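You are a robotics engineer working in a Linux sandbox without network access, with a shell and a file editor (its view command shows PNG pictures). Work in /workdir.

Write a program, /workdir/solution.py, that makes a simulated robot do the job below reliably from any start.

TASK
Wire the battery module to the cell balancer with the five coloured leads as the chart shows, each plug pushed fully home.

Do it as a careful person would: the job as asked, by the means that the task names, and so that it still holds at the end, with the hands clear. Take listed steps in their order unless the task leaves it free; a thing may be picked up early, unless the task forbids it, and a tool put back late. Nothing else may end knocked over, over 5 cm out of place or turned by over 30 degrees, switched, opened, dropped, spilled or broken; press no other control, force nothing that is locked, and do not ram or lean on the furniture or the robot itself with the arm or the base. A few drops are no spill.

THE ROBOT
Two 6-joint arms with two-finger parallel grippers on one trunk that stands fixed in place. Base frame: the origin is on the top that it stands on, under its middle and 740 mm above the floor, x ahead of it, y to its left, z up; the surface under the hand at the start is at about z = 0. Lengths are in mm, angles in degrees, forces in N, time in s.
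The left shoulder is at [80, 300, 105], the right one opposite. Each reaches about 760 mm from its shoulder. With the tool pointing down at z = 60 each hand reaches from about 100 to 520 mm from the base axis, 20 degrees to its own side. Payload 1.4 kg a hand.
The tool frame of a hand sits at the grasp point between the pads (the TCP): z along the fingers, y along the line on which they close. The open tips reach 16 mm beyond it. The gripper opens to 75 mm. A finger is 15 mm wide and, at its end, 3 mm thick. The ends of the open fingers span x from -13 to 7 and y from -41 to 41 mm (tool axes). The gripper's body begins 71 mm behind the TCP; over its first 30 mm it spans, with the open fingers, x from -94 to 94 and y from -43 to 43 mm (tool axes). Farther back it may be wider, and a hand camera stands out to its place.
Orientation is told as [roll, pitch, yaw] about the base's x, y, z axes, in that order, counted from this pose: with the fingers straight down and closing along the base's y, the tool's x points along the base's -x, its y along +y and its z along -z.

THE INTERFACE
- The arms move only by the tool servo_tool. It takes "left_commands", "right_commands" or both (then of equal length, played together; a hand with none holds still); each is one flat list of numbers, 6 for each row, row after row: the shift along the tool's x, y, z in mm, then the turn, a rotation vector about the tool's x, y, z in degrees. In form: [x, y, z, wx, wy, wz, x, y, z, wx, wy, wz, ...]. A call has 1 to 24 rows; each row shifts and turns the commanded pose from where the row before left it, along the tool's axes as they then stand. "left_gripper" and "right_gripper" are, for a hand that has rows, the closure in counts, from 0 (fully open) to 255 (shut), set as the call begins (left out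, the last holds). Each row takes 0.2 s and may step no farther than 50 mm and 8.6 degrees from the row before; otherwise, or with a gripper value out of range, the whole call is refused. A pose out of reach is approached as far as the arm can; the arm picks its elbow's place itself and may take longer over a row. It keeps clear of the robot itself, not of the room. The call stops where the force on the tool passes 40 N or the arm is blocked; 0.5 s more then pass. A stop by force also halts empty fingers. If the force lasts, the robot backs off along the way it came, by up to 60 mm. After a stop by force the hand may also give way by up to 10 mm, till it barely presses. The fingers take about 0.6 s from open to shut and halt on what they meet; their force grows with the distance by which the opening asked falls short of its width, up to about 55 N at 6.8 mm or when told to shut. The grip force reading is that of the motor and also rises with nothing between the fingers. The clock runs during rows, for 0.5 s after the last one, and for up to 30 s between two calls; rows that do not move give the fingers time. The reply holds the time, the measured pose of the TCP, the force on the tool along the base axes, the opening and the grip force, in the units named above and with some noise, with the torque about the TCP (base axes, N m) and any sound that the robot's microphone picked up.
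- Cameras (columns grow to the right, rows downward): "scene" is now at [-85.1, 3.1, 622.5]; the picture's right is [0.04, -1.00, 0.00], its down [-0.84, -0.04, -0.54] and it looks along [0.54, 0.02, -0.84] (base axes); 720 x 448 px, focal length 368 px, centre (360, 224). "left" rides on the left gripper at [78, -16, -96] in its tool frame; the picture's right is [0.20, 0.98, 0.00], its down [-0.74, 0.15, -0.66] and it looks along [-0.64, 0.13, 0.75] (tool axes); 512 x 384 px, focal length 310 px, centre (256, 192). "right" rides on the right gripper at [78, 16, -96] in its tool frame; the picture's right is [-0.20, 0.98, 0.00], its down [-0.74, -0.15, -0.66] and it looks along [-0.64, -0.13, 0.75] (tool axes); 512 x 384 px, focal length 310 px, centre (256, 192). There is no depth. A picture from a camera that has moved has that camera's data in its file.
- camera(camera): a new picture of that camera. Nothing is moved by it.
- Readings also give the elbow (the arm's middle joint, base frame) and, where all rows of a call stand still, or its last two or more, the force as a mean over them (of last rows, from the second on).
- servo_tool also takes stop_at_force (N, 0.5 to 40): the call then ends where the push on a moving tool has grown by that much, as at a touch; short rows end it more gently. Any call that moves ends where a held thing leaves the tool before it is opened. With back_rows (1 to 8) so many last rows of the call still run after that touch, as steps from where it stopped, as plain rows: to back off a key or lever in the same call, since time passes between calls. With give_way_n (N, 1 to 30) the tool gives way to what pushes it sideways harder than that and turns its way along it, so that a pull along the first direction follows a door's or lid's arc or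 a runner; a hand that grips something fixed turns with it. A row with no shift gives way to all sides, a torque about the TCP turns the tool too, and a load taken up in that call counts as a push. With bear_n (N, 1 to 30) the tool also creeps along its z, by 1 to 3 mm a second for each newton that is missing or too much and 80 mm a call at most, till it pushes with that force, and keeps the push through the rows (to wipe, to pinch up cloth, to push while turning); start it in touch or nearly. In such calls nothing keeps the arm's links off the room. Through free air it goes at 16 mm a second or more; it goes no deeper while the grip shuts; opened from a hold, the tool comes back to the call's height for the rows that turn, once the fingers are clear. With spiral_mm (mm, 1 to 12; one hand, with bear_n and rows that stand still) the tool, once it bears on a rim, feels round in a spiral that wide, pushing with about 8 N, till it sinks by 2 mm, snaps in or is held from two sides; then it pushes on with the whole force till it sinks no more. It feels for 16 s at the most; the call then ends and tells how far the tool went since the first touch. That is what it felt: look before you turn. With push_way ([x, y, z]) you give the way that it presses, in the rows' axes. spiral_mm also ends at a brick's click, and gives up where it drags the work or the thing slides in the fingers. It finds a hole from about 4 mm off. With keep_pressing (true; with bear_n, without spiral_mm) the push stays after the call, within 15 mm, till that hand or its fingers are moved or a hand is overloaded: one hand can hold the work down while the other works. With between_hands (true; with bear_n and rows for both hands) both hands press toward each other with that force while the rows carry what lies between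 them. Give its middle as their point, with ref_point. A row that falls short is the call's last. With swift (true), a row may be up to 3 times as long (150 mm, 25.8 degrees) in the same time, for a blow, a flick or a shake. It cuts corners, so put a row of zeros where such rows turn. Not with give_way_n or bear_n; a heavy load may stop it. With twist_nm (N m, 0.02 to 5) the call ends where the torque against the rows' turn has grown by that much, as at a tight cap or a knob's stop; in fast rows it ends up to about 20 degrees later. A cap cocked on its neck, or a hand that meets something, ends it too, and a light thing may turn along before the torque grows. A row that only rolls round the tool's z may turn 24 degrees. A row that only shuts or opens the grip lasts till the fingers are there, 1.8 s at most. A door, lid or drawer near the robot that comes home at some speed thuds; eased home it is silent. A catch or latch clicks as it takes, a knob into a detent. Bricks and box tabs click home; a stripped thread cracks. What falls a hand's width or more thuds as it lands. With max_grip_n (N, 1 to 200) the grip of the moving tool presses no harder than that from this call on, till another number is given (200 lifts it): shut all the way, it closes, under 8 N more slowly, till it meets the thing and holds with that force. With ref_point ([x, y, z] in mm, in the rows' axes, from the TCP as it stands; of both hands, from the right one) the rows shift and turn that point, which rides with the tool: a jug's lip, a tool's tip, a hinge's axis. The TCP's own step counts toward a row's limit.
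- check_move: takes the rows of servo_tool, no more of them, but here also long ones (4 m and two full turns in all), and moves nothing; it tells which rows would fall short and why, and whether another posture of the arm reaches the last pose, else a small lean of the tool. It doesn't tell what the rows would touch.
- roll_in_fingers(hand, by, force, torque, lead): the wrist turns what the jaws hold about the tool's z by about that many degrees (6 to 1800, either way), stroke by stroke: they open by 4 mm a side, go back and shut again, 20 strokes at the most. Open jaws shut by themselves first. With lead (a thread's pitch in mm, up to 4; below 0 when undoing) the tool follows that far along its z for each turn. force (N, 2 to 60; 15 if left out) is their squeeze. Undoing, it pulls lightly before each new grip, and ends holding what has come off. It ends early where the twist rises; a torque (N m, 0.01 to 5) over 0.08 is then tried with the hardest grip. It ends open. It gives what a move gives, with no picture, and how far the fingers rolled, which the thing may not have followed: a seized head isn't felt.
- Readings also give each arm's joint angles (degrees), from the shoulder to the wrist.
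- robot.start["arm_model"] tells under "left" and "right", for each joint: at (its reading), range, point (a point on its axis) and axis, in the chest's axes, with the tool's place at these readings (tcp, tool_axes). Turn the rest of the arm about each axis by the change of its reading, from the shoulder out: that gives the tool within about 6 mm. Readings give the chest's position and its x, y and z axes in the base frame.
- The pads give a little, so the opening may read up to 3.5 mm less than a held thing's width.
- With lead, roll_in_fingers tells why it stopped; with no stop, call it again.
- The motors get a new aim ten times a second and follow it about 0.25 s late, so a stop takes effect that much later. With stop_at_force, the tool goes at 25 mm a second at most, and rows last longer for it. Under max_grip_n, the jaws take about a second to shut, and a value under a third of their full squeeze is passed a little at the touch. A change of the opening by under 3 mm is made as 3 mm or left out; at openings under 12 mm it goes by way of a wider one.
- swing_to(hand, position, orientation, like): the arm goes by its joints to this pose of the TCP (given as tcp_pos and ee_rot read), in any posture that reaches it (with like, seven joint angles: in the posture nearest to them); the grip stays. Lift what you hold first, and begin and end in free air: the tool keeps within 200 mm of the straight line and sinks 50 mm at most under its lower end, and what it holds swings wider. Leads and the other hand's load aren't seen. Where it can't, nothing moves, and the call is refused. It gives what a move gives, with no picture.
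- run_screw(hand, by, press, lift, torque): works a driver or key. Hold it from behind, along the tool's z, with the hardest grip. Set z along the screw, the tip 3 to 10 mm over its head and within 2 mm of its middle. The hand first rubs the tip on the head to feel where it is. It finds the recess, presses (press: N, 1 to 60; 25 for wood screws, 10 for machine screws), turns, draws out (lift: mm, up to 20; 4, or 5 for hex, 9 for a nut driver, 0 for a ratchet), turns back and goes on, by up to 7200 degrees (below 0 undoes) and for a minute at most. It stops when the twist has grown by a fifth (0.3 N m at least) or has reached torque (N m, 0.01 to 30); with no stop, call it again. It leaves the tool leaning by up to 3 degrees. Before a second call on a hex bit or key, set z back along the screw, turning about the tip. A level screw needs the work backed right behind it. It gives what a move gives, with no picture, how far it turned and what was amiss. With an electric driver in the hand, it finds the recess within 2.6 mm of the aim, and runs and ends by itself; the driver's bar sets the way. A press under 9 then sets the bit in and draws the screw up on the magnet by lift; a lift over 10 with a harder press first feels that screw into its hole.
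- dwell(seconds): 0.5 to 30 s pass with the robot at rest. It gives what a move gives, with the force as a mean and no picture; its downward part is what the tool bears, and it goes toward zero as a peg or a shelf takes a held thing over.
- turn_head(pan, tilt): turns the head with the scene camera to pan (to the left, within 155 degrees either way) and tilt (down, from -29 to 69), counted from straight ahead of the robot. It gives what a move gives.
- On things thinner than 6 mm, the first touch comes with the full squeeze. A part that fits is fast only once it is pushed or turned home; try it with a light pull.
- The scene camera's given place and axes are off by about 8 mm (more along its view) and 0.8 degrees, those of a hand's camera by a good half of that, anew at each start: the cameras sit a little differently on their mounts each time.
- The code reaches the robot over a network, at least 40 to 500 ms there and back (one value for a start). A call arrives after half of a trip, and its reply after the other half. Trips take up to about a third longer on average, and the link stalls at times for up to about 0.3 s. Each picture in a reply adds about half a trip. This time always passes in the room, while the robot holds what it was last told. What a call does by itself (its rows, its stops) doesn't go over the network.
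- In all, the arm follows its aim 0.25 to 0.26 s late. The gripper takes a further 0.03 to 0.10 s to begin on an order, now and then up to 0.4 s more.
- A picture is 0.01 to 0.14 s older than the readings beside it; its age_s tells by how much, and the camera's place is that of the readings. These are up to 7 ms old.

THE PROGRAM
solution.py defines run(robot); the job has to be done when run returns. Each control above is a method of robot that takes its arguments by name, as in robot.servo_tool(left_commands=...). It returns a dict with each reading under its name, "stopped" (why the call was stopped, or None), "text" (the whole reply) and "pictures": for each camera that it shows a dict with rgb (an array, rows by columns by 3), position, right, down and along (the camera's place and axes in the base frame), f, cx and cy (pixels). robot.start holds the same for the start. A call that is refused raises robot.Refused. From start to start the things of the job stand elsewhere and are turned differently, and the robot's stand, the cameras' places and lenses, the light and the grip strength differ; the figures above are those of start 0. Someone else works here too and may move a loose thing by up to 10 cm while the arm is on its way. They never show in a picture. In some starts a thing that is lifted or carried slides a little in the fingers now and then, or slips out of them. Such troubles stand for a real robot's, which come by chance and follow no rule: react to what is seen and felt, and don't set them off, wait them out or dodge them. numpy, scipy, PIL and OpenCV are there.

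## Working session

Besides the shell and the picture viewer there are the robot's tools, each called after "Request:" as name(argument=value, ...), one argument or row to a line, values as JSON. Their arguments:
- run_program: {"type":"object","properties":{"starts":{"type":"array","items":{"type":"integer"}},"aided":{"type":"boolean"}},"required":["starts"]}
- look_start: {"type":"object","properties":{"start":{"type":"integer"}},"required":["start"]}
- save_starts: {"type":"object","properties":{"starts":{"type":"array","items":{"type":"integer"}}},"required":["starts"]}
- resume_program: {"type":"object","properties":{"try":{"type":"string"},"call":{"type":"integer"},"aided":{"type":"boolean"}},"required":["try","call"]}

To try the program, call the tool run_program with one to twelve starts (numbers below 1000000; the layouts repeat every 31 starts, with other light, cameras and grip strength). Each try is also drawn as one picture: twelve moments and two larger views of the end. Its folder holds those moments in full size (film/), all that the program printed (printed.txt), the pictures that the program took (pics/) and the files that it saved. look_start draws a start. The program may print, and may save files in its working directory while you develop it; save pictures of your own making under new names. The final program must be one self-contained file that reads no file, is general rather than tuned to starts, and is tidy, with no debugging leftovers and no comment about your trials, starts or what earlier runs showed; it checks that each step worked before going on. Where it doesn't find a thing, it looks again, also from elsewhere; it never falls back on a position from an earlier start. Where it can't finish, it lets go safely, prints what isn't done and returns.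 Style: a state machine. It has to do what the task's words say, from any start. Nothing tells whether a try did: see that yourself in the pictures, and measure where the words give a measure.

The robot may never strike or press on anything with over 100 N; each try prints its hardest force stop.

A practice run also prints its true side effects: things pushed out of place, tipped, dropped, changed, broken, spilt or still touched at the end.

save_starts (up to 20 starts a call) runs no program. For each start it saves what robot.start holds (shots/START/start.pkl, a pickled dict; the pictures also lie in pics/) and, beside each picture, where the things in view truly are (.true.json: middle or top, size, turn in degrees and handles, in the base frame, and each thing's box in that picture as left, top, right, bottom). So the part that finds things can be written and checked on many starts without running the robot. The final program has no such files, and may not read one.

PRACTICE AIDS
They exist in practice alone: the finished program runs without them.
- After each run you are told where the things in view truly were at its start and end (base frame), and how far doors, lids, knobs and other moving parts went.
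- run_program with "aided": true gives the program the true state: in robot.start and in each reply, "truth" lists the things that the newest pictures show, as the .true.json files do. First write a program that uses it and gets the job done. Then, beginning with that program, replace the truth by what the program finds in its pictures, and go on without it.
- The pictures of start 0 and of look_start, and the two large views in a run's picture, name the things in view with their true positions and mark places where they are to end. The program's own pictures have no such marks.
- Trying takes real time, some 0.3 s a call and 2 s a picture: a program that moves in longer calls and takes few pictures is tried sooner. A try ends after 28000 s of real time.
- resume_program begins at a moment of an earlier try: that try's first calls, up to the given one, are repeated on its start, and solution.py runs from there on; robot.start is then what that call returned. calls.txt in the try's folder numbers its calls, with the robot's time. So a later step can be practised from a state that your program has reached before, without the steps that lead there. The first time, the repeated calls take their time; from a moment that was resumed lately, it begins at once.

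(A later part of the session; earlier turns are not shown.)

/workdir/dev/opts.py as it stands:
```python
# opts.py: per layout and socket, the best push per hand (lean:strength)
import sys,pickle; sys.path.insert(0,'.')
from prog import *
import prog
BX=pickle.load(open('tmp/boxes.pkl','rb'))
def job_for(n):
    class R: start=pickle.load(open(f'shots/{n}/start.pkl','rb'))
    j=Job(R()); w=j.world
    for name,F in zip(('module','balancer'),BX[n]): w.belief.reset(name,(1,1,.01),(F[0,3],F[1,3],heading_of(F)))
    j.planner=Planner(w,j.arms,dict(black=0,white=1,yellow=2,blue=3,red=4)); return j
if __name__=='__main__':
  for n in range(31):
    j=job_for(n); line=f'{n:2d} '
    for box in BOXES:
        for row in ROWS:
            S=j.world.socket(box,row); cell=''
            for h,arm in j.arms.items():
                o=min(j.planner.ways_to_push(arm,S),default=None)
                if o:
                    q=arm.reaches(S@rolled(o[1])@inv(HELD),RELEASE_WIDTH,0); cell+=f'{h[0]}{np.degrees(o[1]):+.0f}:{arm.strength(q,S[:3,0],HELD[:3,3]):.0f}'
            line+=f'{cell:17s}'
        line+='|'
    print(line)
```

```bash
cd /workdir && cat src/d_motion.py
```

```text
# ---------------------------------------------------------------- motion

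SHUT = 255


class Setback(Exception):
    """A step did not work."""


class HeldBack(Setback):
    """A lead keeps the hand from following."""


def closure_for(width):
    return int(round((74.9 - width) * 3.39))


class Arm:
    """One arm. Its joints are springs with friction: each trails its aim by some slack, and bends under load."""
    SLACK = radians([0.25, 0.47, 0.55, 0.7, 0.48, 0.3])
    STIFFNESS = 1000.0 * np.array([80, 80, 80, 10, 10, 10])
    MOST_BEND = radians(27)
    LEAST_ELBOW, LEAST_REACH = radians(18), 260
    DETOURS = ((45, 0), (90, 0), (0, 170), (45, 170), (100, 190), (-50, 190))
    RUN_UP, MOST_LAG, MOST_TUG = radians(0.5), 22, 38
    STEERING_WEIGHT = np.array([1, 1, 1, 15, 15, 15.0])
    ROW_SHIFT, ROW_TURN, ROWS_PER_CALL = 45, radians(8), 24

    def __init__(self, world, hand):
        self.world, self.hand, self.chain = world, hand, world.chains[hand]
        self.side = 1 if hand == "left" else -1
        self.aim, self.slack, self.way = self.joints(), self.SLACK.copy(), np.zeros(6)
        self.heard_snap = False

    def joints(self):
        return self.world.joints(self.hand)

    def tool(self, q=None):
        return self.world.tool(self.hand, q)

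    def width(self):
        return self.world.width(self.hand)

    def solve(self, target, seed=None, margin=radians(1.5)):
        return self.chain.solve(target, seed, margin, self.world.belief[self.hand + " joints"])

    def parked(self):
        bearing = self.side * radians(55)
        return self.solve(upright(60, self.side * 300, bearing) @ pose((230, 0, 170), tool_attitude(radians(25))))

    def clearance(self, q, width):
        """The least gap between the hand, with what it holds, and the boxes, their plugs or the robot's own stand."""
        points = hand_points(self.hand, round(width))
        if self.world.holder == self.hand:
            points = np.vstack([points, apply(self.world.plug(), plug_points())])
        tool, joints, _ = self.chain.links(q + self.world.belief[self.hand + " joints"])
        points, forearm = apply(tool, points), np.linspace(joints[2], joints[4], 10)
        gaps = [norm(forearm[:, :2] - POSTS[0], axis=1).min() - POST_RADII[0] - ARM_RADIUS]
        gaps += [box_gap(BOXES[name], frame, points).min() for name, frame in self.world.boxes().items()]
        gaps += [box_gap(plate, upright(*place, 0), points).min() for plate, place in PLATES]
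        for frame in self.world.seated_plugs():
            local = apply(inv(frame), points)
            gaps.append(norm(local - np.outer(np.clip(local[:, 0], -BARREL, 0), X), axis=1).min() - PLUG_RADIUS + 3)
        return min(gaps + [(norm(points[:, None, :2] - POSTS, axis=-1) - POST_RADII).min()])

    def reaches(self, target, width, gap=6):
        """A posture for a pose that is well within reach and clear of things, or None."""
        q = self.solve(target, margin=radians(4))
        return q if q is not None and q[2] > self.LEAST_ELBOW and self.clearance(q, width) > gap else None

    def rows_between(self, a, b):
        step = inv(self.chain.forward(a)) @ self.chain.forward(b)
        return max(norm(step[:3, 3]) / self.ROW_SHIFT, norm(turn_of(step[:3, :3])) / self.ROW_TURN)

    def line(self, a, b, swung=False):
        """Joint angles that ease the tool from one posture to another, straight or swung round the shoulder."""
        axis = self.chain.points[0] * (1, 1, 0)
        start, end = (self.tool(q)[:3, 3] - axis for q in (a, b))
        least = min(self.LEAST_REACH, norm(start[:2]), norm(end[:2]))
        path = []
        for share in np.linspace(0, 1, int(1.6 * self.rows_between(a, b)) + 3)[1:-1]:
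            share = share * share * (3 - 2 * share)
            q, place = a + share * (b - a), start + share * (end - start)
            place[:2] = self.tool(q)[:2, 3] - axis[:2] if swung else place[:2] * max(1, least / norm(place[:2]))
            even = self.solve(pose(axis + place, self.tool(q)[:3, :3]), q, 0)
            path.append(q if even is None else even)
        return path + [b]

    def raised(self, tool, rise, seed=None):
        """A pose above the given one, drawn toward the shoulder as far as the arm's length asks for."""
        homeward = (self.chain.points[0] - tool[:3, 3]) * (1, 1, 0)
        for length in (0, 15, 30, 50):
            target = shifted(tool, rise * Z + length * homeward / norm(homeward))
            q = self.solve(target, self.joints() if seed is None else seed)
            if q is not None and q[2] > self.LEAST_ELBOW:
                break
        return target

    def path(self, stops, swung=False):
        return [q for a, b in itertools.pairwise([self.joints()] + stops) for q in self.line(a, b, swung)]

    def detours(self, q):
        """Ways out of a posture, by rising and drawing back from the boxes, each with its length."""
        tool, back = self.tool(q), -self.world.box("balancer")[:3, 0]
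        yield 0, []
        for length, height in self.DETOURS:
            place = self.raised(shifted(tool, length * back), max(height - tool[2, 3], 0), q)
            via = self.solve(place, q)
            if via is not None and distance(place, tool) > 10:
                yield distance(place, tool), [via]

    def route(self, goal, width):
        """A path to the goal: the shortest that keeps well clear of things, else the one that keeps clearest, or None."""
        ends = (self.joints(), goal)
        gaps = [self.clearance(q, width) for q in ends]
        best, widest = None, min(gaps + [4]) - 3
        ways = [(out + home + 60 * swung, first + last, swung)
                for (out, first), (home, last), swung in itertools.product(*map(self.detours, ends), (False, True))]
        for _, stops, swung in sorted(ways, key=lambda way: way[0]):
            path = self.path(stops + [goal], swung)
            along = np.linspace(0, len(path) - 1, len(path))
            wanted = np.minimum(18, np.minimum(gaps[0] - 2 + 1.5 * along, gaps[1] - 2 + 1.5 * along[::-1]))
            met = np.array([self.clearance(q, width) for q in path])
            if all(met > wanted):
                return path
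            if met.min() > widest:
                best, widest = path, met.min()
        return best

    def send(self, aims, closure=None):
        """Command a row of aims, then rest for a moment. Tells whether the robot played it all."""
        rows = []
        for a, b in itertools.pairwise([self.aim] + aims):
            frames = [self.chain.forward(q) for q in np.linspace(a, b, int(1.05 * self.rows_between(a, b)) + 2)]
            steps = [inv(here) @ there for here, there in itertools.pairwise(frames)]
            rows += [np.r_[step[:3, 3], np.degrees(turn_of(step[:3, :3]))] for step in steps]
            self.aim = b
        rows.append(np.zeros(6))
        for first in range(0, len(rows), self.ROWS_PER_CALL):
            order = {self.hand + "_commands": np.ravel(rows[first:first + self.ROWS_PER_CALL]).tolist()}
            if closure is not None:
                order[self.hand + "_gripper"] = closure
            reply = self.world.readings = self.world.robot.servo_tool(**order)
            self.heard_snap |= "snap" in str(reply.get("heard"))
            if reply["stopped"] or "out of reach" in reply["text"]:
                self.aim, self.way = self.joints(), np.zeros(6)
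                return False
        return True

    def follow(self, path, closure=None, free=True):
        """Move along a path, leading each joint by its slack; in free air, learn from where the joints end up."""
        mark, way_before = self.joints(), self.way
        lead, aims = self.aim - mark if free else self.way * self.slack, []
        for q in path:
            moves = np.abs(q - mark) > radians(0.06)
            self.way, mark = np.where(moves, np.sign(q - mark), self.way), np.where(moves, q, mark)
            lead = np.where(moves, self.way * self.slack, lead)
            aims.append(q + lead)
        if not self.send(aims, closure):
            raise Setback("the arm was stopped")
        if free:
            if distance(self.tool(), self.tool(path[-1])) > self.MOST_LAG:
                raise HeldBack("the hand is held back")
            short = path[-1] - self.joints()
            turned = (self.way * way_before < 0) & (len(path) < 4)
            self.slack = np.clip(self.slack + 0.2 * turned * self.way * short, 0.6 * self.SLACK, 1.5 * self.SLACK)
            self.aim = self.aim - short + np.clip(0.4 * short, -radians(0.15), radians(0.15))

    def near(self, target, seed=None):
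        q = self.solve(target, self.joints() if seed is None else seed, 0)
        if q is None:
            raise Setback("a pose is out of reach")
        return q

    def move(self, *targets, closure=None, free=True):
        self.follow(self.path([self.near(target) for target in targets]), closure, free=free)

    def travel(self, goal, width=None):
        path = None if goal is None else self.route(goal, width or self.width())
        if path is None:
            raise Setback("there is no clear way")
        if self.world.holder == self.hand:
            self.tug(path)
        else:
            self.follow(path, width and closure_for(width))

    def tug(self, path):
        """Follow a path with a lead in the hand, piece by piece, so as to stop before the lead is pulled hard."""
        for first in range(0, len(path), 2):
            piece = path[first:first + 2]
            self.follow(piece, free=False)
            if distance(self.tool(), self.tool(piece[-1])) > self.MOST_TUG:
                raise HeldBack("the lead is caught")

    def steering(self, q, point):
        """How each joint shifts a point of the tool and turns the tool, the turn weighted as a length."""
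        return self.chain.jacobian(q + self.world.belief[self.hand + " joints"], point) * self.STEERING_WEIGHT[:, None]

    def run_up(self, target, onward, point):
        """Go to a pose in such a way that the joints can creep on from there, and steer a little, without turning back."""
        q = self.near(target)
        steering = self.steering(q, point)
        wishes = [20 * onward] + [5 * onward + 1.5 * side * across for across in null_space([onward]).T for side in (-1, 1)]
        way = min(grid(*[(-1, 1)] * 6), key=lambda way: sum(nnls(steering * way, np.r_[wish, 0, 0, 0])[1] for wish in wishes))
        self.follow(self.path([q - way * self.RUN_UP]) + [q - share * way * self.RUN_UP for share in (1, 0.5, 0)])

    def creep(self, point, *targets):
        """Bring a point of the tool exactly to its places, in small steps for which no joint turns back through its slack."""
        q, path = self.joints(), []
        self.aim = q + self.way * self.slack
        for target in targets:
            start, length = q, distance(self.tool(q), target)
            for _ in range(2):
                tool, steering = self.tool(q), self.steering(q, point)
                wish = np.r_[apply(target, point) - apply(tool, point), turn_of(target[:3, :3] @ tool[:3, :3].T)] * self.STEERING_WEIGHT
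                q = start + self.way * nnls(steering * self.way, wish + steering @ (q - start))[0]
            path += list(np.linspace(start, q, int(length / 3) + 2)[1:])
        if not self.send([q + self.way * self.slack for q in path]):
            raise Setback("the arm was stopped")

    def felt(self):
        return norm(self.world.readings[self.hand + "_contact_force"])

    def leans_on_something(self):
        """A push with the pin leaves hardly any torque about the grasp point; a touch with the hand's body does."""
        return norm(self.world.readings[self.hand + "_wrist_torque"]) > 1.3

    def grip(self, closure):
        self.send([self.aim] * 3, closure)

    def bend(self, q, force, point):
        """How far the joints' aims have to lie ahead for a point of the tool to push with this force."""
        return self.steering(q, point)[:3].T @ force / self.STIFFNESS

    def share_allowed(self, q, bend):
        """How many times a bend fits into what the joints can take."""
        room = np.where(bend > 0, self.chain.limits[:, 1] - q, q - self.chain.limits[:, 0]) - radians(2)
        return (np.clip(room, 0, self.MOST_BEND) / (np.abs(bend) + 1e-9)).min()

    def strength(self, q, way, point):
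        """The greatest force with which a point of the tool can push that way."""
        return self.share_allowed(q, self.bend(q, way, point))

    def push(self, target, force, point):
        """Hold the tool at a pose while a point of it pushes. Tells whether that went without a stop."""
        q, now = self.near(target), self.joints()
        bend = q + self.way * self.slack + self.bend(q, force, point) - now
        return self.send([now + bend * min(1, self.share_allowed(now, bend))])

    def relax(self):
        """Take the load off the joints. If that moves them far, their aim was not where it was believed to be."""
        self.send([self.joints()])
        self.way = np.zeros(6)
        if np.abs(self.joints() - self.aim).max() > radians(3):
            self.aim = self.joints()
```

```bash
cd /workdir && cat dev/first.py; cat dev/hook.py; cat dev/build.sh; cat dev/sum.sh
```

```text
# first.py N... : the drawings planned on saved start pictures, if the leads before are taken as plugged in (painted over) -> tmp/a.png
import sys,time,os; sys.path.insert(0,'.'); sys.path.insert(0,'dev')
from opts import *
def brief(F): return f"({F[0,3]:.0f} {F[1,3]:.0f} h{np.degrees(heading_of(F)):.0f})"
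out=[]; seen=[]; d0=Planner.drawings_for
def d1(c,s,w):
    for t in d0(c,s,w): seen.append((t.goal,s)); yield t
Planner.drawings_for=staticmethod(d1)
for n in map(int,sys.argv[1:]):
    j=job_for(n); w=j.world; P=j.planner; w.cover_arm=lambda *a: None; v=w.scene_view(j.robot.start['pictures']['scene']); w.belief.loosen('module',(3,3,.02))
    w.fit_box(v,'balancer'); w.fit_box(v,'module'); j.top=top=TopView(v,w.boxes(),(60,-560),(700,560)); j.views_of_table=lambda: [(top,.5)]
    leads=j.loose_leads(); order=P.order(leads); line=f'{n} '
    p=j.robot.start['pictures']['scene']; g=np.stack(np.meshgrid(np.linspace(430,-430,430),np.linspace(540,100,220),[0]),-1)[:,:,0][...,[1,0,2]]
    im=cv2.remap(np.ascontiguousarray(np.asarray(p['rgb'])[...,::-1]),v.project(g).astype(np.float32),None,cv2.INTER_CUBIC); px=lambda q: (int((430-q[1])/2),int((540-q[0])/2))
    for c in order:
        t0=time.time(); t=next(filter(None,P.tasks(c,leads[c])),None); line+=c[:3]+':'
        if isinstance(t,Drawing):
            s=next(s for G,s in seen if G is t.goal); line+=f"[{'swing' if s.by_barrel else 'tow'} {t.hand[0]} {t.cost:.0f} {time.time()-t0:.0f}s] "
            cv2.arrowedLine(im,px(t.place[:,3]),px(t.goal[:,3]),(0,255,255),1,cv2.LINE_AA,0,.06)
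            for G in s.places: cv2.arrowedLine(im,px(apply(G,-37*X)),px(apply(G,18*X)),(0,128,255),2,cv2.LINE_AA)
            for a in P.arches(c): cv2.polylines(im,[np.array([px(q[0]) for q in a])],True,(255,0,255),1) if c not in('blue','yellow') else 0
        else: line+=(f'{t.hand[0]}{t.box[0]} ' if t else 'NONE ')
        top.table=top.free_for(c); TopView.free_for.cache_clear()
        for b in BOXES: w.seated[b].add(P.rows[c])
    print(line); cv2.putText(im,f'{n} '+' '.join(c[:3] for c in order),(3,213),0,.5,(255,255,0),1,cv2.LINE_AA); out.append(im)
cols=4; out+=[0*out[0]]*(-len(out)%cols); cv2.imwrite(os.environ.get('PIC','tmp/a.png'),np.vstack([np.hstack(out[i:i+cols]) for i in range(0,len(out),cols)]))


# ================= dev hook =================
import builtins, pickle, time, traceback, os
np.set_printoptions(suppress=True, linewidth=200, precision=1)
OUT = open(os.environ.get('OUTF', 'out.txt'), 'w')
def print(*a): builtins.print(*a, file=OUT, flush=True)
def packed(r): return dict(r, pictures={c: dict(p, rgb=cv2.imencode('.png', np.asarray(p['rgb']))[1]) for c, p in (r.get('pictures') or {}).items()})
class Rec:
    def __init__(s, robot):
        s.r, s.start, s.Refused, s.log, s.truth = robot, robot.start, robot.Refused, [('start', {}, robot.start)], robot.start.get('truth')
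        s.module, s.old = None, []
        if 'RESUME' in globals():
            def dec(r): return dict(r, pictures={c: dict(p, rgb=cv2.imdecode(p['rgb'], 1)) for c, p in r['pictures'].items()})
            s.old = [(n, k, dec(r)) for n, k, r in pickle.load(open(f'/workdir/runs/{RESUME[0]}/log.pkl', 'rb'))[:RESUME[1] + 1]]
            s.start = s.old[0][2]; s.log = [s.old[0]]; s.truth = s.start.get('truth')
    def __getattr__(s, name):
        def call(**k):
            i = len(s.log); assert i >= len(s.old) or s.old[i][0] == name, f'diverged at {i}'
            r = s.old[i][2] if i < len(s.old) else getattr(s.r, name)(**k); s.log.append((name, k, packed(r))); s.truth = r.get('truth') or s.truth
            for t in s.truth or []:
                if 'module' in t['name']:
                    m = (*t['centre'][:2], t['yaw'])
                    if s.module and m != s.module: print('      !! module moved', s.module, m) if norm(np.subtract(m, s.module)) > 2.5 else None
                    s.module = m
            if r.get('stopped'): print('      !! stop', r['stopped'][:110])
            if 'out of reach' in r['text']: print('      !!', [l for l in r['text'].splitlines() if 'out of reach' in l][0][40:200])
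            if r.get('heard'): print('      heard', r['heard'])
            return r
        return call
    def save(s):
        out = [(n, k, r if i else packed(r)) for i, (n, k, r) in enumerate(s.log)]
        pickle.dump(out, open('log.pkl', 'wb')); pickle.dump(REC, open('rec.pkl', 'wb'))
JOB = None; REC = []; STATE = ['']; BAL = []
def brief(F): return f"({F[0,3]:.0f} {F[1,3]:.0f} {F[2,3]:.0f} h{np.degrees(heading_of(F)):.0f})"
def true_box(name):
    if name == 'module':
        m = JOB.robot.module
        return m and upright(m[0], m[1], radians(m[2] + 90)) @ pose(-67.5 * X)
    if not BAL:
        b = JOB.world.belief['balancer']
        BAL.append(upright(min((419.5, 369.5), key=lambda v: abs(v - b[0])), round((b[1] + 38) / 50) * 50 - 38, 0) if abs(b[2]) < .2 else JOB.world.box('balancer'))
    return BAL[0]
def true_plug(colour, near):
    T = [t for t in (JOB.robot.truth or []) if t['name'] == colour + ' banana plug']
    if not T: return None
    t = min(T, key=lambda t: norm(np.array(t['centre']) - near[:3, 3]))
    return upright(*t['centre'][:2], radians(t['yaw'] + 90), t['centre'][2]) @ pose(rotation=turn(radians(90 - t['tilt']) * Y)) @ pose((9.5, 0, 0))
def note(kind, **more):
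    j = JOB; w = j.world
    if not isinstance(j.task, (Plugging, Pressing)): return ''
    F = j.arm.tool() @ w.plug() if w.holder else w.plug()
    S = j.socket(); bel = inv(S) @ F; G = true_plug(j.task.colour, F); B = true_box(j.task.box) if G is not None else None
    tru = None if B is None else inv(B @ socket_in_box(j.planner.rows[j.task.colour])) @ G
    REC.append(dict(kind=kind, state=STATE[0], call=len(j.robot.log) - 1, hand=j.task.hand, colour=j.task.colour, box=j.task.box, lean=j.task.lean, q=j.arm.joints(), aim=j.arm.aim.copy(),
                    way=j.arm.way.copy(), off=w.belief[j.task.hand + ' joints'].copy(), plug=w.plug(), bel=bel, tru=tru, held=bool(w.holder), **more))
    tip = apply(bel, PIN * X)
    if tru is None: return f"tip {tip}"
    if not w.holder: return f"err {(inv(tru) @ bel)[:3, 3]} {np.degrees(heading_of(inv(tru) @ bel)):.1f}"
    return f"tip {tip} true {apply(tru, PIN * X)} p{np.degrees(-tru[2, 0]):.0f} h{np.degrees(heading_of(tru)):.0f}"
def wrap(cls, name, after):
    f = getattr(cls, name)
    def g(s, *a, **k):
        r = f(s, *a, **k); after(s, r, *a, **k); return r
    g.__name__ = name; setattr(cls, name, g)
def state(name):
    f = getattr(Job, name)
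    def g(s):
        print(f"[{len(s.robot.log)-1}] t={s.world.readings['time']} {name}"); STATE[0] = name
        r = f(s)
        if name == 'survey' and s.task:
            t = s.task; print('  == TASK', type(t).__name__[:5], t.colour, f'cover {cover(s.planner.arches(t.colour), t.place):.1f}', brief(t.place), t.hand, *((t.box, 'lean', round(np.degrees(t.lean))) if not isinstance(t, Drawing) else ('DRAW to', brief(t.goal))), 'cost', round(t.cost))
        if name == 'survey' and isinstance(s.task, Drawing): print('  == EXPECT', *[brief(p) for G, sh in SHIFTS if G is s.task.goal for p in sh.places][:2], np.degrees([turn_of(g[:3, :3] @ tool_attitude(0).T) for g in s.task.grips]).round().tolist()); SHIFTS.clear()
        if name in ('approach', 'grasp', 'carry', 'push_home'): print('    ', note(name), 'w', s.arm.width(), s.world.belief['plug'][:3], np.degrees(s.world.belief['plug'][4:]))
        if name == 'calibrate_hands': true_box('balancer'); print('    ', *[brief(b) for b in s.world.boxes().values()], *[np.degrees(s.world.belief[h + ' joints']) for h in HANDS], *[s.world.belief[h + ' eye'][:3] for h in HANDS])
        return r
    g.__name__ = name; setattr(Job, name, g)
for n in 'clear_view study_bench calibrate_hands survey approach grasp lift shed carry enter push_home let_go recover set_down inspect draw_clear withdraw regrip give_up'.split():
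    if hasattr(Job, n): state(n)
SHIFTS = []; _df = Planner.drawings_for
def drawings_for(c, s, w):
    for t in _df(c, s, w): SHIFTS.append((t.goal, s)); yield t
Planner.drawings_for = staticmethod(drawings_for)
FITS = []
_fit = Fit.run
def fit_run(s, least):
    F0 = inv(s.view.camera()) @ s.frame(); r = _fit(s, least); d = inv(F0) @ inv(s.view.camera()) @ s.frame()
    what = [n for n, sl in s.belief.slots.items() if sl[0] in s.slots and n not in s.view.blocks] or ['fingers']
    print(f"      fit[{len(JOB.robot.log)-1}] {what[0]} n={len(s.outline.points)} hits={s.hits:.2f} {'ok' if r else 'REJ'} d={d[:3,3]} {np.degrees(turn_of(d[:3,:3]))}")
    if os.environ.get('FITS'): FITS.append((len(JOB.robot.log) - 1, what[0], s.view.project(s.outline.points, s.frame()), r, s.view))
    return r
Fit.run = fit_run
MOVES = []
def after_follow(s, r, path, closure=None, free=True):
    e = s.tool()[:3, 3] - s.tool(path[-1])[:3, 3]
    print(f"      move n={len(path)} at {s.tool()[:3,3]} err {e}", note('move', goal=path[-1], free=free) if STATE[0] == 'enter' else '')
wrap(Arm, 'follow', after_follow)
wrap(Job, 'push', lambda s, r, d, f, *a: print(f"      push {f} {note('push', force=f)} F {s.world.readings[s.task.hand+'_contact_force']} bend {np.degrees(s.arm.aim-s.arm.joints())[3:5]}"))
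wrap(Job, 'look_at_socket', lambda s, r: print('      looked', note('look')))
wrap(Arm, 'creep', lambda s, r, p, *T: print('      creep err', apply(s.tool(), p) - apply(T[-1], p), note('creep') if STATE[0] == 'enter' else ''))
wrap(World, 'fit_loose_plug', lambda s, r, v, *a: print('      lying', note('lying')))
wrap(Job, 'feel_hole', lambda s, r, a: print('    feel', a, r, note('feel', result=r)))
wrap(Job, 'gaps_in', lambda s, r, b: print('gaps:', b, ' '.join(f'{c[:3]}{np.array(g)}' for c, g in r.items())))
wrap(Planner, 'order', lambda s, r, l: print('      order', *r))
wrap(Planner, 'hidden_end', lambda s, r, c, *a: print('  == HIDDEN', c, r and brief(r.place)))
wrap(TopView, 'plugs', lambda s, r, c: print('      plugs', c, ' '.join(f"{x.merit:.2f}{brief(x.frame)}" for x in r)))
def run(robot):
    global JOB
    rec = Rec(robot); JOB = Job(rec); t0 = time.process_time()
    if 'LIMIT' in globals(): LIMIT(JOB)
    try: JOB.run()
    except Exception: print(traceback.format_exc())
    finally:
        print('END t', JOB.world.readings['time'], 'cpu', round(time.process_time() - t0), 'setbacks', JOB.setbacks)
        builtins.print('seated', sum(map(len, JOB.world.seated.values())), 'setbacks', JOB.setbacks)
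        if not os.environ.get('OUTF'): rec.save()
#!/bin/sh
cd /workdir; cat src/*.py > prog.py
if [ "$1" = final ]; then cp prog.py solution.py; else cat prog.py dev/hook.py > solution.py; echo "def LIMIT(j): j.MOST_SETBACKS = ${1:-8}" >> solution.py; fi
#!/bin/sh
# short account of runs: tasks, setbacks, stops
for d in runs/$1*; do echo "##### $d"; grep -E "== TASK|== EXP|== HID|^[a-z_]+: |!!|Not done|All ten|END|Traceback|Error" $d/out.txt | cut -c1-${2:-150}; done
```

```bash
cd /workdir && sed -n 420,452p src/e_job.py; cat src/b_sight.py
```

```text
            self.park(hand)
            if top:
                yield top, 0.75

    def loose_leads(self):
        """The loose plugs by colour. If the next lead lacks one, it is sought from elsewhere, and last by following the cable."""
        planner = self.planner
        sightings = {colour: [] for colour in COLOURS if planner.open_boxes(colour)}
        for top, least_merit in self.views_of_table():
            for colour in sightings:
                sightings[colour] += [(sighting, top) for sighting in top.plugs(colour) if sighting.merit > least_merit]
            leads = {colour: planner.likeliest(colour, seen) for colour, seen in sightings.items()}
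            short = [colour for colour, lead in leads.items() if len(lead) < len(planner.open_boxes(colour))]
            if not short or (planner.order(leads)[0] not in short and all(leads.values())):
                break
        for colour in short:
            leads[colour] += filter(None, [planner.hidden_end(colour, leads[colour], self.top)])
        return leads

    def survey(self):
        """Choose the next task. Each lead is finished before the next is begun, so that it comes to lie on top."""
        planner, self.task, self.has_shed, self.at_socket = self.planner, None, False, False
        if self.setbacks >= self.MOST_SETBACKS:
            return self.give_up
        if not planner.stuck and not any(map(planner.open_boxes, COLOURS)):
            return self.inspect
        leads = self.loose_leads()
        pressings = (planner.pressing(colour, box) for colour, box in planner.stuck if len(planner.failures_in(colour, box)) < 8)
        tasks = (task for colour in planner.order(leads) for task in planner.tasks(colour, leads[colour]))
        self.task = next(filter(None, itertools.chain(pressings, tasks)), None)
        if not self.task:
            raise Setback("no plug can be taken")
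        return {Plugging: self.approach, Pressing: self.regrip, Drawing: self.draw_clear}[type(self.task)]
# ---------------------------------------------------------------- sight

GAMMA, BLUR_GAMMA = 2.2, 1.5
CHART_BEHIND = 265
TABLE_COLOUR = np.array([0.555, 1.0, 0.8], np.float32)
LEAD_COLOURS = {"red": (1.44, 0.35, 0.35), "yellow": (1.72, 1.43, 0.3), "white": (1.8, 1.8, 1.8), "blue": (0.39, 0.7, 1.3)}

# Points of an outline, the way along it and out of it, and the colour channel and its outward slope there.
Outline = namedtuple("Outline", "points along outward channel slope")
Sighting = namedtuple("Sighting", "merit frame")


def ramp(values, zero, one):
    return np.clip((values - zero) / (one - zero), 0, 1)


def tint_of(linear):
    """A colour with the table's colour taken out of it: what is left of red, and of blue as the imaginary part."""
    rest = linear - linear[..., 1:2] * TABLE_COLOUR ** GAMMA
    return rest[..., 0] + 1j * rest[..., 2]


def sample(image, pixels):
    flat = pixels.reshape(-1, 2).astype(np.float32)
    rows = np.resize(flat, (len(flat) // 1024 + 1, 1024, 2))
    values = cv2.remap(image, rows, None, cv2.INTER_LINEAR).reshape(-1, *image.shape[2:])
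    return values[:len(flat)].reshape(pixels.shape[:-1] + image.shape[2:])


def outline_part(points, along, outward, channel, slope):
    count = len(points)
    return Outline(np.asarray(points, float), np.broadcast_to(along, (count, 3)), np.broadcast_to(outward, (count, 3)),
                   np.full(count, channel), np.full(count, slope))


def joined(parts):
    return Outline(*map(np.concatenate, zip(*parts)))


def ring(centre, radius, count, channel, slope):
    angles = (np.arange(count) + 0.5) * 2 * np.pi / count
    outward = np.outer(np.cos(angles), Y) + np.outer(np.sin(angles), Z)
    return outline_part(centre + radius * outward, np.cross(X, outward), outward, channel, slope)


def selected(outline, mask):
    return Outline(*(field[mask] for field in outline))


def face_outline(box, free_rows):
    shade = 1 if box.light_face else -1
    across, up = np.linspace(-0.47, 0.47, 30) * box.width, np.linspace(0.08, 0.92, 10) * box.face_top
    parts = [outline_part(grid(0, across, FOOT), Y, -Z, "green", 1),
             outline_part(grid(0, across[::2], box.face_top), Y, Z, "light", 1)]
    parts += [outline_part(grid(0, side * box.width / 2, up), Z, side * Y, "light", -shade) for side in (-1, 1)]
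    parts += [ring(socket_in_box(row)[:3, 3], DISC_RADIUS, 20, "light", shade) for row in ROWS]
    parts += [ring(socket_in_box(row)[:3, 3], HOLE_RADIUS, 8, "light", 1) for row in free_rows]
    return joined(parts)


def finger_outline(width):
    """The silhouette of the wide open fingers as the hand's camera sees it."""
    back = np.arange(1.5, 57, 1.5)
    thickness = np.interp(back, FINGER_STATIONS, FINGER_THICKNESS)
    breadth = np.interp(back, FINGER_STATIONS, FINGER_BREADTH)
    parts = []
    for side in (-1, 1):
        inner = np.c_[0 * back, np.full(len(back), side * width / 2), -back]
        for points, outward in ((inner + np.outer(thickness, side * Y), side * Y), ((inner - np.outer(breadth, X))[back < 45], -X),
                                (grid(0, side * (width / 2 + np.array([0.7, 1.1, 1.5])), 0), Z)):
            points = on_finger(points)
            parts.append(outline_part(points, np.gradient(points, axis=0), outward, "light", 1))
    return joined(parts)


def plug_outline(colour, eye):
    """The silhouette of a barrel and its boot as seen from a point in the plug's frame."""
    bearing = np.arctan2(eye[2], eye[1])
    spread = np.arccos(min(1, PLUG_RADIUS / norm(eye[1:])))
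    parts = []
    for x in (0, -BARREL):
        rim = ring(x * X, PLUG_RADIUS, 36, colour, -1)
        near_side = rim.outward @ eye > PLUG_RADIUS
        end_seen = eye[0] > 0 if x == 0 else eye[0] < -BARREL
        toward_cable = np.abs(rim.outward @ (0, np.cos(bearing), np.sin(bearing))) > 0.88
        way = np.tile(X if x == 0 else -X, (36, 1))
        oblique = norm(eye[1:]) > 0.5 * abs(eye[0])
        parts.append(selected(rim._replace(outward=way if oblique else rim.outward),
                              (near_side != end_seen) & ~(toward_cable & ((x < 0) or oblique))))
    for angle in (bearing - spread, bearing + spread):
        outward = np.array([0, np.cos(angle), np.sin(angle)])
        parts.append(outline_part(grid(np.linspace(2 - BARREL, -2, 10), 0, 0) + PLUG_RADIUS * outward, X, outward, colour, -1))
    return joined(parts)


class Belief:
    """Named blocks of numbers with one joint Gaussian spread."""

    def __init__(self):
        self.slots, self.mean, self.cov = {}, np.zeros(0), np.zeros((0, 0))

    def __getitem__(self, name):
        return self.mean[self.slots[name]]

    def reset(self, name, sigma, mean=0):
        if name not in self.slots:
            self.slots[name] = len(self.mean) + np.arange(len(sigma))
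            self.mean, self.cov = np.pad(self.mean, (0, len(sigma))), np.pad(self.cov, (0, len(sigma)))
        slot = self.slots[name]
        self.mean[slot], self.cov[slot], self.cov[:, slot] = mean, 0, 0
        self.loosen(name, sigma)

    def loosen(self, name, sigma):
        self.cov[self.slots[name], self.slots[name]] += np.square(sigma)


class View:
    """One picture, its colour channels, and where its camera stood according to the belief."""

    def __init__(self, picture, blocks, camera, tool=None):
        self.blocks, self.camera, self.tool = blocks, camera, tool
        self.focal, self.centre = picture["f"], np.array([picture["cx"], picture["cy"]]) - 0.5
        rgb = cv2.GaussianBlur(picture["rgb"].astype(np.float32), (0, 0), 0.7)
        table = rgb[(rgb[..., 1] > 1.3 * rgb[..., 0]) & (rgb[..., 1] > 1.05 * rgb[..., 2]) & (rgb[..., 1] > 70)]
        gain = TABLE_COLOUR / (np.median(table, 0) if len(table) > 3000 else 135 * TABLE_COLOUR)
        rgb, self.brightest = rgb * gain.astype(np.float32), 250 * gain
        self.blend, self.linear = rgb ** BLUR_GAMMA, rgb ** GAMMA
        r, g, b = np.moveaxis(rgb, -1, 0)
        total = r + g + b + 0.3
        light, green = np.log(total / 3 + 0.08), 4 * (g - 0.7 * r - 0.3 * b) / total
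        self.channels = {
            "light": light, "green": green,
            "red": 2 * (r - np.maximum(g, b)) / total,
            "yellow": 2.5 * (np.minimum(r, g) - b) / total,
            "blue": 3 * (b - np.maximum(r, g)) / total,
            "white": np.log(rgb.min(-1) + 0.2),
            "black": -0.5 * light - green,
        }
        self.free = np.zeros(r.shape, np.uint8)
        self.free[3:-3, 3:-3] = 1
        self.free_of_fixtures = self.free

    def likeness(self, name):
        """How much each pixel looks like a surface of that colour, from 0 to 1."""
        channel, zero, one = {"green": ("green", 0.2, 0.4), "white": ("white", -0.1, 0.25),
                              "blue": ("blue", 0, 0.4), "black": ("light", -0.2, -0.5)}[name]
        return ramp(self.channels[channel], zero, one)

    def project(self, points, frame=np.eye(4)):
        local = apply(inv(self.camera()) @ frame, points)
        return np.where(local[..., 2:] > 1, local[..., :2] / np.maximum(local[..., 2:], 1) * self.focal + self.centre, -99)

    def cover(self, points, frame=np.eye(4), margin=3):
        """Mark the convex hull of some points as hiding what lies behind it."""
        local = apply(inv(self.camera()) @ frame, points)
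        pixels = self.project(np.asarray(points)[local[:, 2] > 10], frame)
        if len(pixels) > 2:
            hull = cv2.convexHull(np.round(pixels).astype(np.int32))
            cv2.fillConvexPoly(self.free, hull, 0)
            cv2.polylines(self.free, [hull], True, 0, max(1, 2 * margin))

    def shows(self, points, frame=np.eye(4)):
        return sample(self.free, self.project(points, frame)) > 0

    def trace(self, outline, frame):
        """Where an outline falls in the picture, and its outward normals there."""
        pixels = self.project(outline.points, frame)
        along = self.project(outline.points + 0.3 * outline.along, frame) - pixels
        normals = along[:, ::-1] * (1, -1) / (norm(along, axis=1, keepdims=True) + 1e-9)
        outward = self.project(outline.points + 0.3 * outline.outward, frame) - pixels
        return pixels, normals * np.sign((outward * normals).sum(1, keepdims=True))

    def edges(self, outline, pixels, normals, reach):
        """The offset of the best edge along each normal, and whether there is one.

        A colour channel picks the edge. Plain contrast then places it, since the channels favour one side of a blurred edge.
        """
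        steps = np.arange(-reach - 2.5, reach + 2.51, 0.5)
        probes = pixels[:, None] + normals[:, None] * steps[:, None]
        values, colours = np.zeros(probes.shape[:2]), sample(self.blend, probes)
        for name in set(outline.channel):
            values[outline.channel == name] = sample(self.channels[name], probes[outline.channel == name])
        slopes, steps = (values[:, 2:] - values[:, :-2]) * outline.slope[:, None], steps[1:-1]
        contrast, each = norm(colours[:, 2:] - colours[:, :-2], axis=-1), np.arange(len(pixels))
        chosen = np.argmax((slopes * np.exp(-0.5 * (steps / reach) ** 2))[:, 4:-4], 1) + 4
        peak = np.argmax(contrast * (np.abs(np.arange(len(steps)) - chosen[:, None]) <= 3) * (slopes > 0), 1).clip(1, len(steps) - 2)
        a, b, c = (contrast[each, peak + k] for k in (-1, 0, 1))
        fine = np.clip(0.25 * (a - c) / np.minimum(a - 2 * b + c, -1e-6), -0.25, 0.25)
        return steps[peak] + fine, (b >= a) & (b >= c) & (slopes[each, chosen] > 0.03)

    def edge_directions(self, names):
        fields = []
        for name in names:
            smooth = cv2.GaussianBlur(self.channels[name], (0, 0), 1.3)
            slope = np.dstack([cv2.Sobel(smooth, -1, 1, 0), cv2.Sobel(smooth, -1, 0, 1)]) / 8
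            fields.append(slope / np.sqrt((slope ** 2).sum(-1, keepdims=True) + 0.02 ** 2))
        return np.array(fields)


class Fit:
    """Corrects the belief so that an outline, carried by a believed frame, lies on the edges of a picture."""

    def __init__(self, belief, view, outline, frame, blocks):
        self.belief, self.view, self.outline, self.frame = belief, view, outline, frame
        self.slots = np.concatenate([belief.slots[name] for name in view.blocks + blocks])
        self.prior, self.cov = belief.mean.copy(), belief.cov[np.ix_(self.slots, self.slots)]
        self.hits, self.gain = 0.0, None

    def linearised(self):
        pixels, normals = self.view.trace(self.outline, self.frame())
        columns = []
        for slot in self.slots:
            self.belief.mean[slot] += 1e-4
            columns.append((self.view.project(self.outline.points, self.frame()) - pixels) / 1e-4)
            self.belief.mean[slot] -= 1e-4
        return pixels, normals, np.stack(columns, -1)

    def step(self, jacobian, misses, weights):
        moved = (self.belief.mean - self.prior)[self.slots]
        weighted = jacobian.T * weights
        self.gain = inv(np.eye(len(self.slots)) + weighted @ jacobian @ self.cov)
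        self.information = self.gain @ weighted @ jacobian
        pull = self.gain @ weighted @ (misses + jacobian @ moved)
        self.belief.mean = self.prior + self.belief.cov[:, self.slots] @ pull

    def search(self):
        """Try shifts of the outline, in several shapes that the belief allows, and adopt the best."""
        pixels, normals, jacobian = self.linearised()
        values, vectors = np.linalg.eigh(self.cov)
        root = vectors * np.sqrt(np.maximum(values, 0))
        shift = jacobian.mean(0) @ root
        spread = norm(shift, axis=1)
        if spread.max() < 1.5:
            return
        modes, sizes, _ = np.linalg.svd(((jacobian - jacobian.mean(0)) @ root).reshape(-1, len(root)), full_matrices=False)
        levels = [np.linspace(-2, 2, min(7, 2 * int(size / len(pixels) ** 0.5 / 1.2) + 1) + 2)[1:-1] * 1.3 * size for size in sizes[:3]]
        du, dv = (np.arange(-int(s * 1.5 + 1), int(s * 1.5 + 2)) * 2 for s in np.minimum(spread, 22))
        penalty = 0.012 * ((du / spread[0]) ** 2 + (dv[:, None] / spread[1]) ** 2)
        names, channel = np.unique(self.outline.channel, return_inverse=True)
        fields = self.view.edge_directions(names)
        best, found = -np.inf, pixels
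        for amounts in itertools.product(*levels):
            shape = pixels + (modes[:, :3] @ amounts).reshape(-1, 2)
            u, v = np.round(shape).astype(int).T
            met = fields[channel[:, None, None], np.clip(v[:, None, None] + dv[:, None], 0, fields.shape[1] - 1),
                         np.clip(u[:, None, None] + du, 0, fields.shape[2] - 1)]
            score = np.einsum("nvuk,nk->vu", met, normals * self.outline.slope[:, None]) / len(shape) - penalty
            if score.max() > best:
                row, column = np.unravel_index(score.argmax(), score.shape)
                best, found = score.max(), shape + (du[column], dv[row])
        for _ in range(2):
            self.step(jacobian.reshape(-1, len(root)), (found - pixels).ravel(), np.full(pixels.size, 5 / len(pixels)))
            pixels, normals, jacobian = self.linearised()

    def run(self, least_hits):
        """Fit, and tell which share of the outline has met an edge. If it is too small, the fit is undone and counts as 0."""
        if len(self.outline.points) < 10:
            return 0
        self.search()
        for reach in (4, 3, 2, 1.5, 1.5):
            pixels, normals, jacobian = self.linearised()
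            misses, found = self.view.edges(self.outline, pixels, normals, reach)
            weights = found / (1 + (3 * misses / reach) ** 2) * min(4, 150 / len(pixels))
            self.step(np.einsum("nk,nkj->nj", normals, jacobian), misses, weights)
        self.hits = np.mean(found & (np.abs(misses) < 0.8))
        if self.hits < least_hits:
            self.belief.mean = self.prior
            return 0
        across = self.belief.cov[:, self.slots]
        cov = self.belief.cov - across @ self.information @ across.T
        self.belief.cov = (cov + cov.T) / 2
        return self.hits


def search_box(view, box):
    """Roughly where a box stands, from the colours of its face, its top and the table before it."""
    across = np.linspace(-0.45, 0.45, 8) * box.width
    parts = [(grid(0, across, np.array([0.12, 0.85]) * box.face_top), "white" if box.light_face else "black", 1),
             (grid((15, 110), across, box.top), "blue" if box.light_face else "white", 1),
             (grid(0, (-0.58 * box.width, 0.58 * box.width), np.linspace(10, 90, 4)), "white" if box.light_face else "black", -0.4),
             (grid((15, 60, 110), (-0.58 * box.width, 0.58 * box.width), box.top), "blue" if box.light_face else "white", -0.4),
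             (grid(-10, across, 0), "green", 1)]
    maps = {name: cv2.blur(view.likeness(name), (3, 3)) for _, name, _ in parts}
    places = grid(np.arange(240, 660, 8), np.arange(-400, 400, 8), 0)
    best = (-np.inf, None)
    for heading in radians(np.arange(-66, 67, 6)):
        score = sum(weight * sample(maps[name], view.project(places[:, None] + points @ turn(heading * Z).T)).mean(1)
                    for points, name, weight in parts)
        if score.max() > best[0]:
            best = (score.max(), (*places[score.argmax(), :2], heading))
    return best[1] if best[0] > 1.5 else None


class TopView:
    """A part of the table as one picture shows it, drawn from straight above."""
    CELL = 2

    def __init__(self, view, boxes, low, high):
        self.eye, self.brightest = view.camera()[:3, 3], view.brightest
        axes = [np.arange(a, b, self.CELL) for a, b in zip(low, high)]
        self.points = grid(*axes, PLUG_RADIUS).reshape(len(axes[0]), -1, 3)
        pixels = view.project(self.points)
        self.seen, self.shaded = view.shows(self.points), np.zeros(self.points.shape[:2], bool)
        for name, frame in boxes.items():
            self.seen &= ~hidden_by_box(BOXES[name], frame, self.eye, self.points, 2)
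            self.shaded |= box_gap(BOXES[name], frame, self.points) < 14
        self.table = sample(view.likeness("green"), pixels) * self.seen
        self.layers = {colour: self.covered_by(colour, sample(view.linear, pixels)) for colour in COLOURS}
        self.bare_but_for = {colour: np.maximum(self.table, cv2.dilate(ramp(layer, 0.1, 0.3), np.ones((3, 3))))
                             for colour, layer in self.layers.items()}

    def covered_by(self, colour, linear):
        """The share of each cell that a lead of that colour covers."""
        tint, green = tint_of(linear), linear[..., 1]
        if colour == "black":
            around = cv2.medianBlur(np.clip(np.where(self.seen, green, 1) * 128, 1, 255).astype(np.uint8), 19) / 128
            return (ramp(green / around, 0.9, 0.3) * ramp(np.abs(tint), 0.5, 0.25) * self.seen).astype(np.float32)
        true, overexposed = tint_of(np.minimum(LEAD_COLOURS[colour], [[np.inf] * 3, self.brightest]) ** GAMMA)
        hue, tolerance = np.angle(tint), 0.6 if colour == "blue" else 0.22
        off = np.abs(hue - np.clip(hue, *np.sort(np.angle([true, overexposed]))))
        return (ramp(np.abs(tint), 0.15, abs(overexposed)) * ramp(off, 1.3 * tolerance, 0.7 * tolerance) * self.seen).astype(np.float32)

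    def read(self, layer, points):
        return sample(layer, ((points[..., :2] - self.points[0, 0, :2]) / self.CELL)[..., ::-1])

    def clutter(self, points, moved=None):
        return 1 - self.read(self.bare_but_for.get(moved, self.table), points).mean()

    def plugs(self, colour):
        """The plugs of one colour, best first: each a short thick bar with a cable at one end."""
        layer = self.layers[colour]
        offsets = grid(*[np.arange(-12, 13) * self.CELL] * 2).reshape(25, 25, 2)
        headings, scores = radians(np.arange(0, 180, 7.5)), []
        for heading in headings:
            along, aside = np.moveaxis(np.abs(offsets @ turn(heading * Z)[:2, :2]), -1, 0)
            barrel = ramp(along, 15, 13) * ramp(aside, 6, 4)
            border = ramp(along, 23, 21) * ramp(aside, 15, 13) * np.where(along < 17, ramp(aside, 8, 10), ramp(aside, 4, 6))
            scores.append(cv2.filter2D(layer, -1, barrel / barrel.sum() - 1.3 * border / border.sum()))
        best, which = np.max(scores, 0), np.argmax(scores, 0)
        best *= (cv2.blur(self.table, (17, 17)) > 0.3) & ~(self.shaded & (colour == "black"))
        found = []
        while best.max() > 0.55 and len(found) < 4:
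            cell = np.unravel_index(best.argmax(), best.shape)
            middle, heading = self.points[cell], headings[which[cell]]
            (ahead, _), (behind, way) = sorted((self.cable_behind(layer, middle, h), h) for h in (heading, heading - np.pi))
            merit = best[cell] + 0.5 * min(behind - ahead, 0.4) - 0.2
            if behind > 0.15 and merit > 0.5:
                found.append(Sighting(merit, upright(*middle[:2], way, PLUG_RADIUS) @ pose(BARREL / 2 * X)))
            along, aside = np.moveaxis(np.abs((self.points - middle) @ turn(heading * Z))[..., :2], -1, 0)
            best[(along < 30) & (aside < 10)] = 0
        return sorted(found, key=lambda sighting: -sighting.merit)

    def follow_cable(self, colour, start):
        """Frames on a cable from a point near it to its far end, each with the length so far. They point back along it."""
        cells = self.points[(self.layers[colour] > 0.25) & ~(self.shaded & (colour == "black")) & (norm(self.points - start, axis=-1) < 350)]
        cells = np.vstack([start, cells[::1 + len(cells) // 1500]])
        gaps, longest, chain = cdist(cells, cells), 0, []
        for hop in (20, 45):
            hops = np.where(gaps < hop, gaps + 1, 0)
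            hops[0] = np.where(gaps[0] < 2 * hop, 2 * gaps[0] + 1, 0)
            lengths, before = dijkstra(hops, indices=0, return_predecessors=True)
            lengths[np.isinf(lengths)] = 0
            if longest < min(lengths.max(), 0.7 * CABLE):
                longest, chain = lengths.max(), [lengths.argmax()]
                while chain[0]:
                    chain.insert(0, before[chain[0]])
        if len(chain) < 3:
            return []
        points = np.array([cells[gaps[k] < 6].mean(0) for k in chain])
        ways, lengths = -np.gradient(points, axis=0), np.cumsum(norm(np.diff(points, axis=0), axis=1))
        return [(length, upright(*point[:2], bearing_of(way), PLUG_RADIUS)) for length, point, way in zip(lengths, points[1:], ways[1:])]

    def shown_at(self, point):
        """Where a point above the table appears in this view."""
        return self.eye + (point - self.eye) * (self.eye[2] - PLUG_RADIUS) / (self.eye[2] - point[2])

    def cable_behind(self, layer, middle, heading):
        radii, angles = np.arange(18, 56, 3), heading + np.pi + np.linspace(-0.4, 0.4, 15)
        fan = middle[:2] + radii[:, None, None] * np.c_[np.cos(angles), np.sin(angles)]
        hidden = 1 - self.read(self.seen.astype(np.float32), fan)
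        return np.maximum(self.read(layer, fan), 0.25 * hidden).max(1).mean()


def read_chart(view, balancer):
    """The row of each colour on the chart behind the boxes, from the top; None if its bars can't be made out."""
    plane = grid(CHART_BEHIND, np.arange(-300, 500, 2), np.arange(400, 40, -1)).reshape(400, 360, 3)
    channels = {colour: view.channels[colour] for colour in ("yellow", "blue", "red")}
    channels["black"] = -0.5 * view.channels["light"] - 2 * np.maximum(np.max(list(channels.values()), 0), 0)

    def bars(channel, pixels):
        strength = sample(channel, pixels)
        above_ground = strength[:, 12:-12] - np.maximum(strength[:, :-24], strength[:, 24:])
        return cv2.erode(cv2.blur(above_ground, (3, 5)), np.ones((45, 1)))

    slanted = [view.project(plane + slope * (plane[..., 1:2] - 100) * Z, balancer) for slope in np.linspace(-0.2, 0.2, 9)]
    pixels = max(slanted, key=lambda pixels: sum(bars(channels[colour], pixels).max() for colour in ("yellow", "blue", "red")))
    column = bars(channels["yellow"], pixels).max(1).argmax()
    near = slice(max(column - 25, 0), column + 25)
    profiles = {colour: bars(channel, pixels)[near].max(0) for colour, channel in channels.items()}
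    top = min(profile.argmax() for profile in profiles.values())
    pitch = np.diff(sorted(profile.argmax() for profile in profiles.values())).min()
    places = {colour: (profile.argmax() - top) / max(pitch, 1) for colour, profile in profiles.items()}
    faint = min(map(max, profiles.values())) < 0.15 or profiles["black"].max() < 0.3
    uneven = pitch < 20 or any(abs(place - round(place)) > 0.4 or place > 4.5 for place in places.values())
    if faint or uneven or pixels[column, 0, 1] < 0:
        return None
    rows = {colour: round(place) for colour, place in places.items()}
    borders = np.median(np.abs(np.diff(sample(view.channels["light"], pixels)[near], axis=1)), 0)[12:]
    free = [row for row in range(max(rows.values()) - 4, 5) if row not in rows.values()]
    rows["white"] = max(free, key=lambda row: borders[np.abs(np.arange(len(borders)) - top - row * pitch) < 8].sum())
    return {colour: row - min(rows.values()) for colour, row in rows.items()}
```

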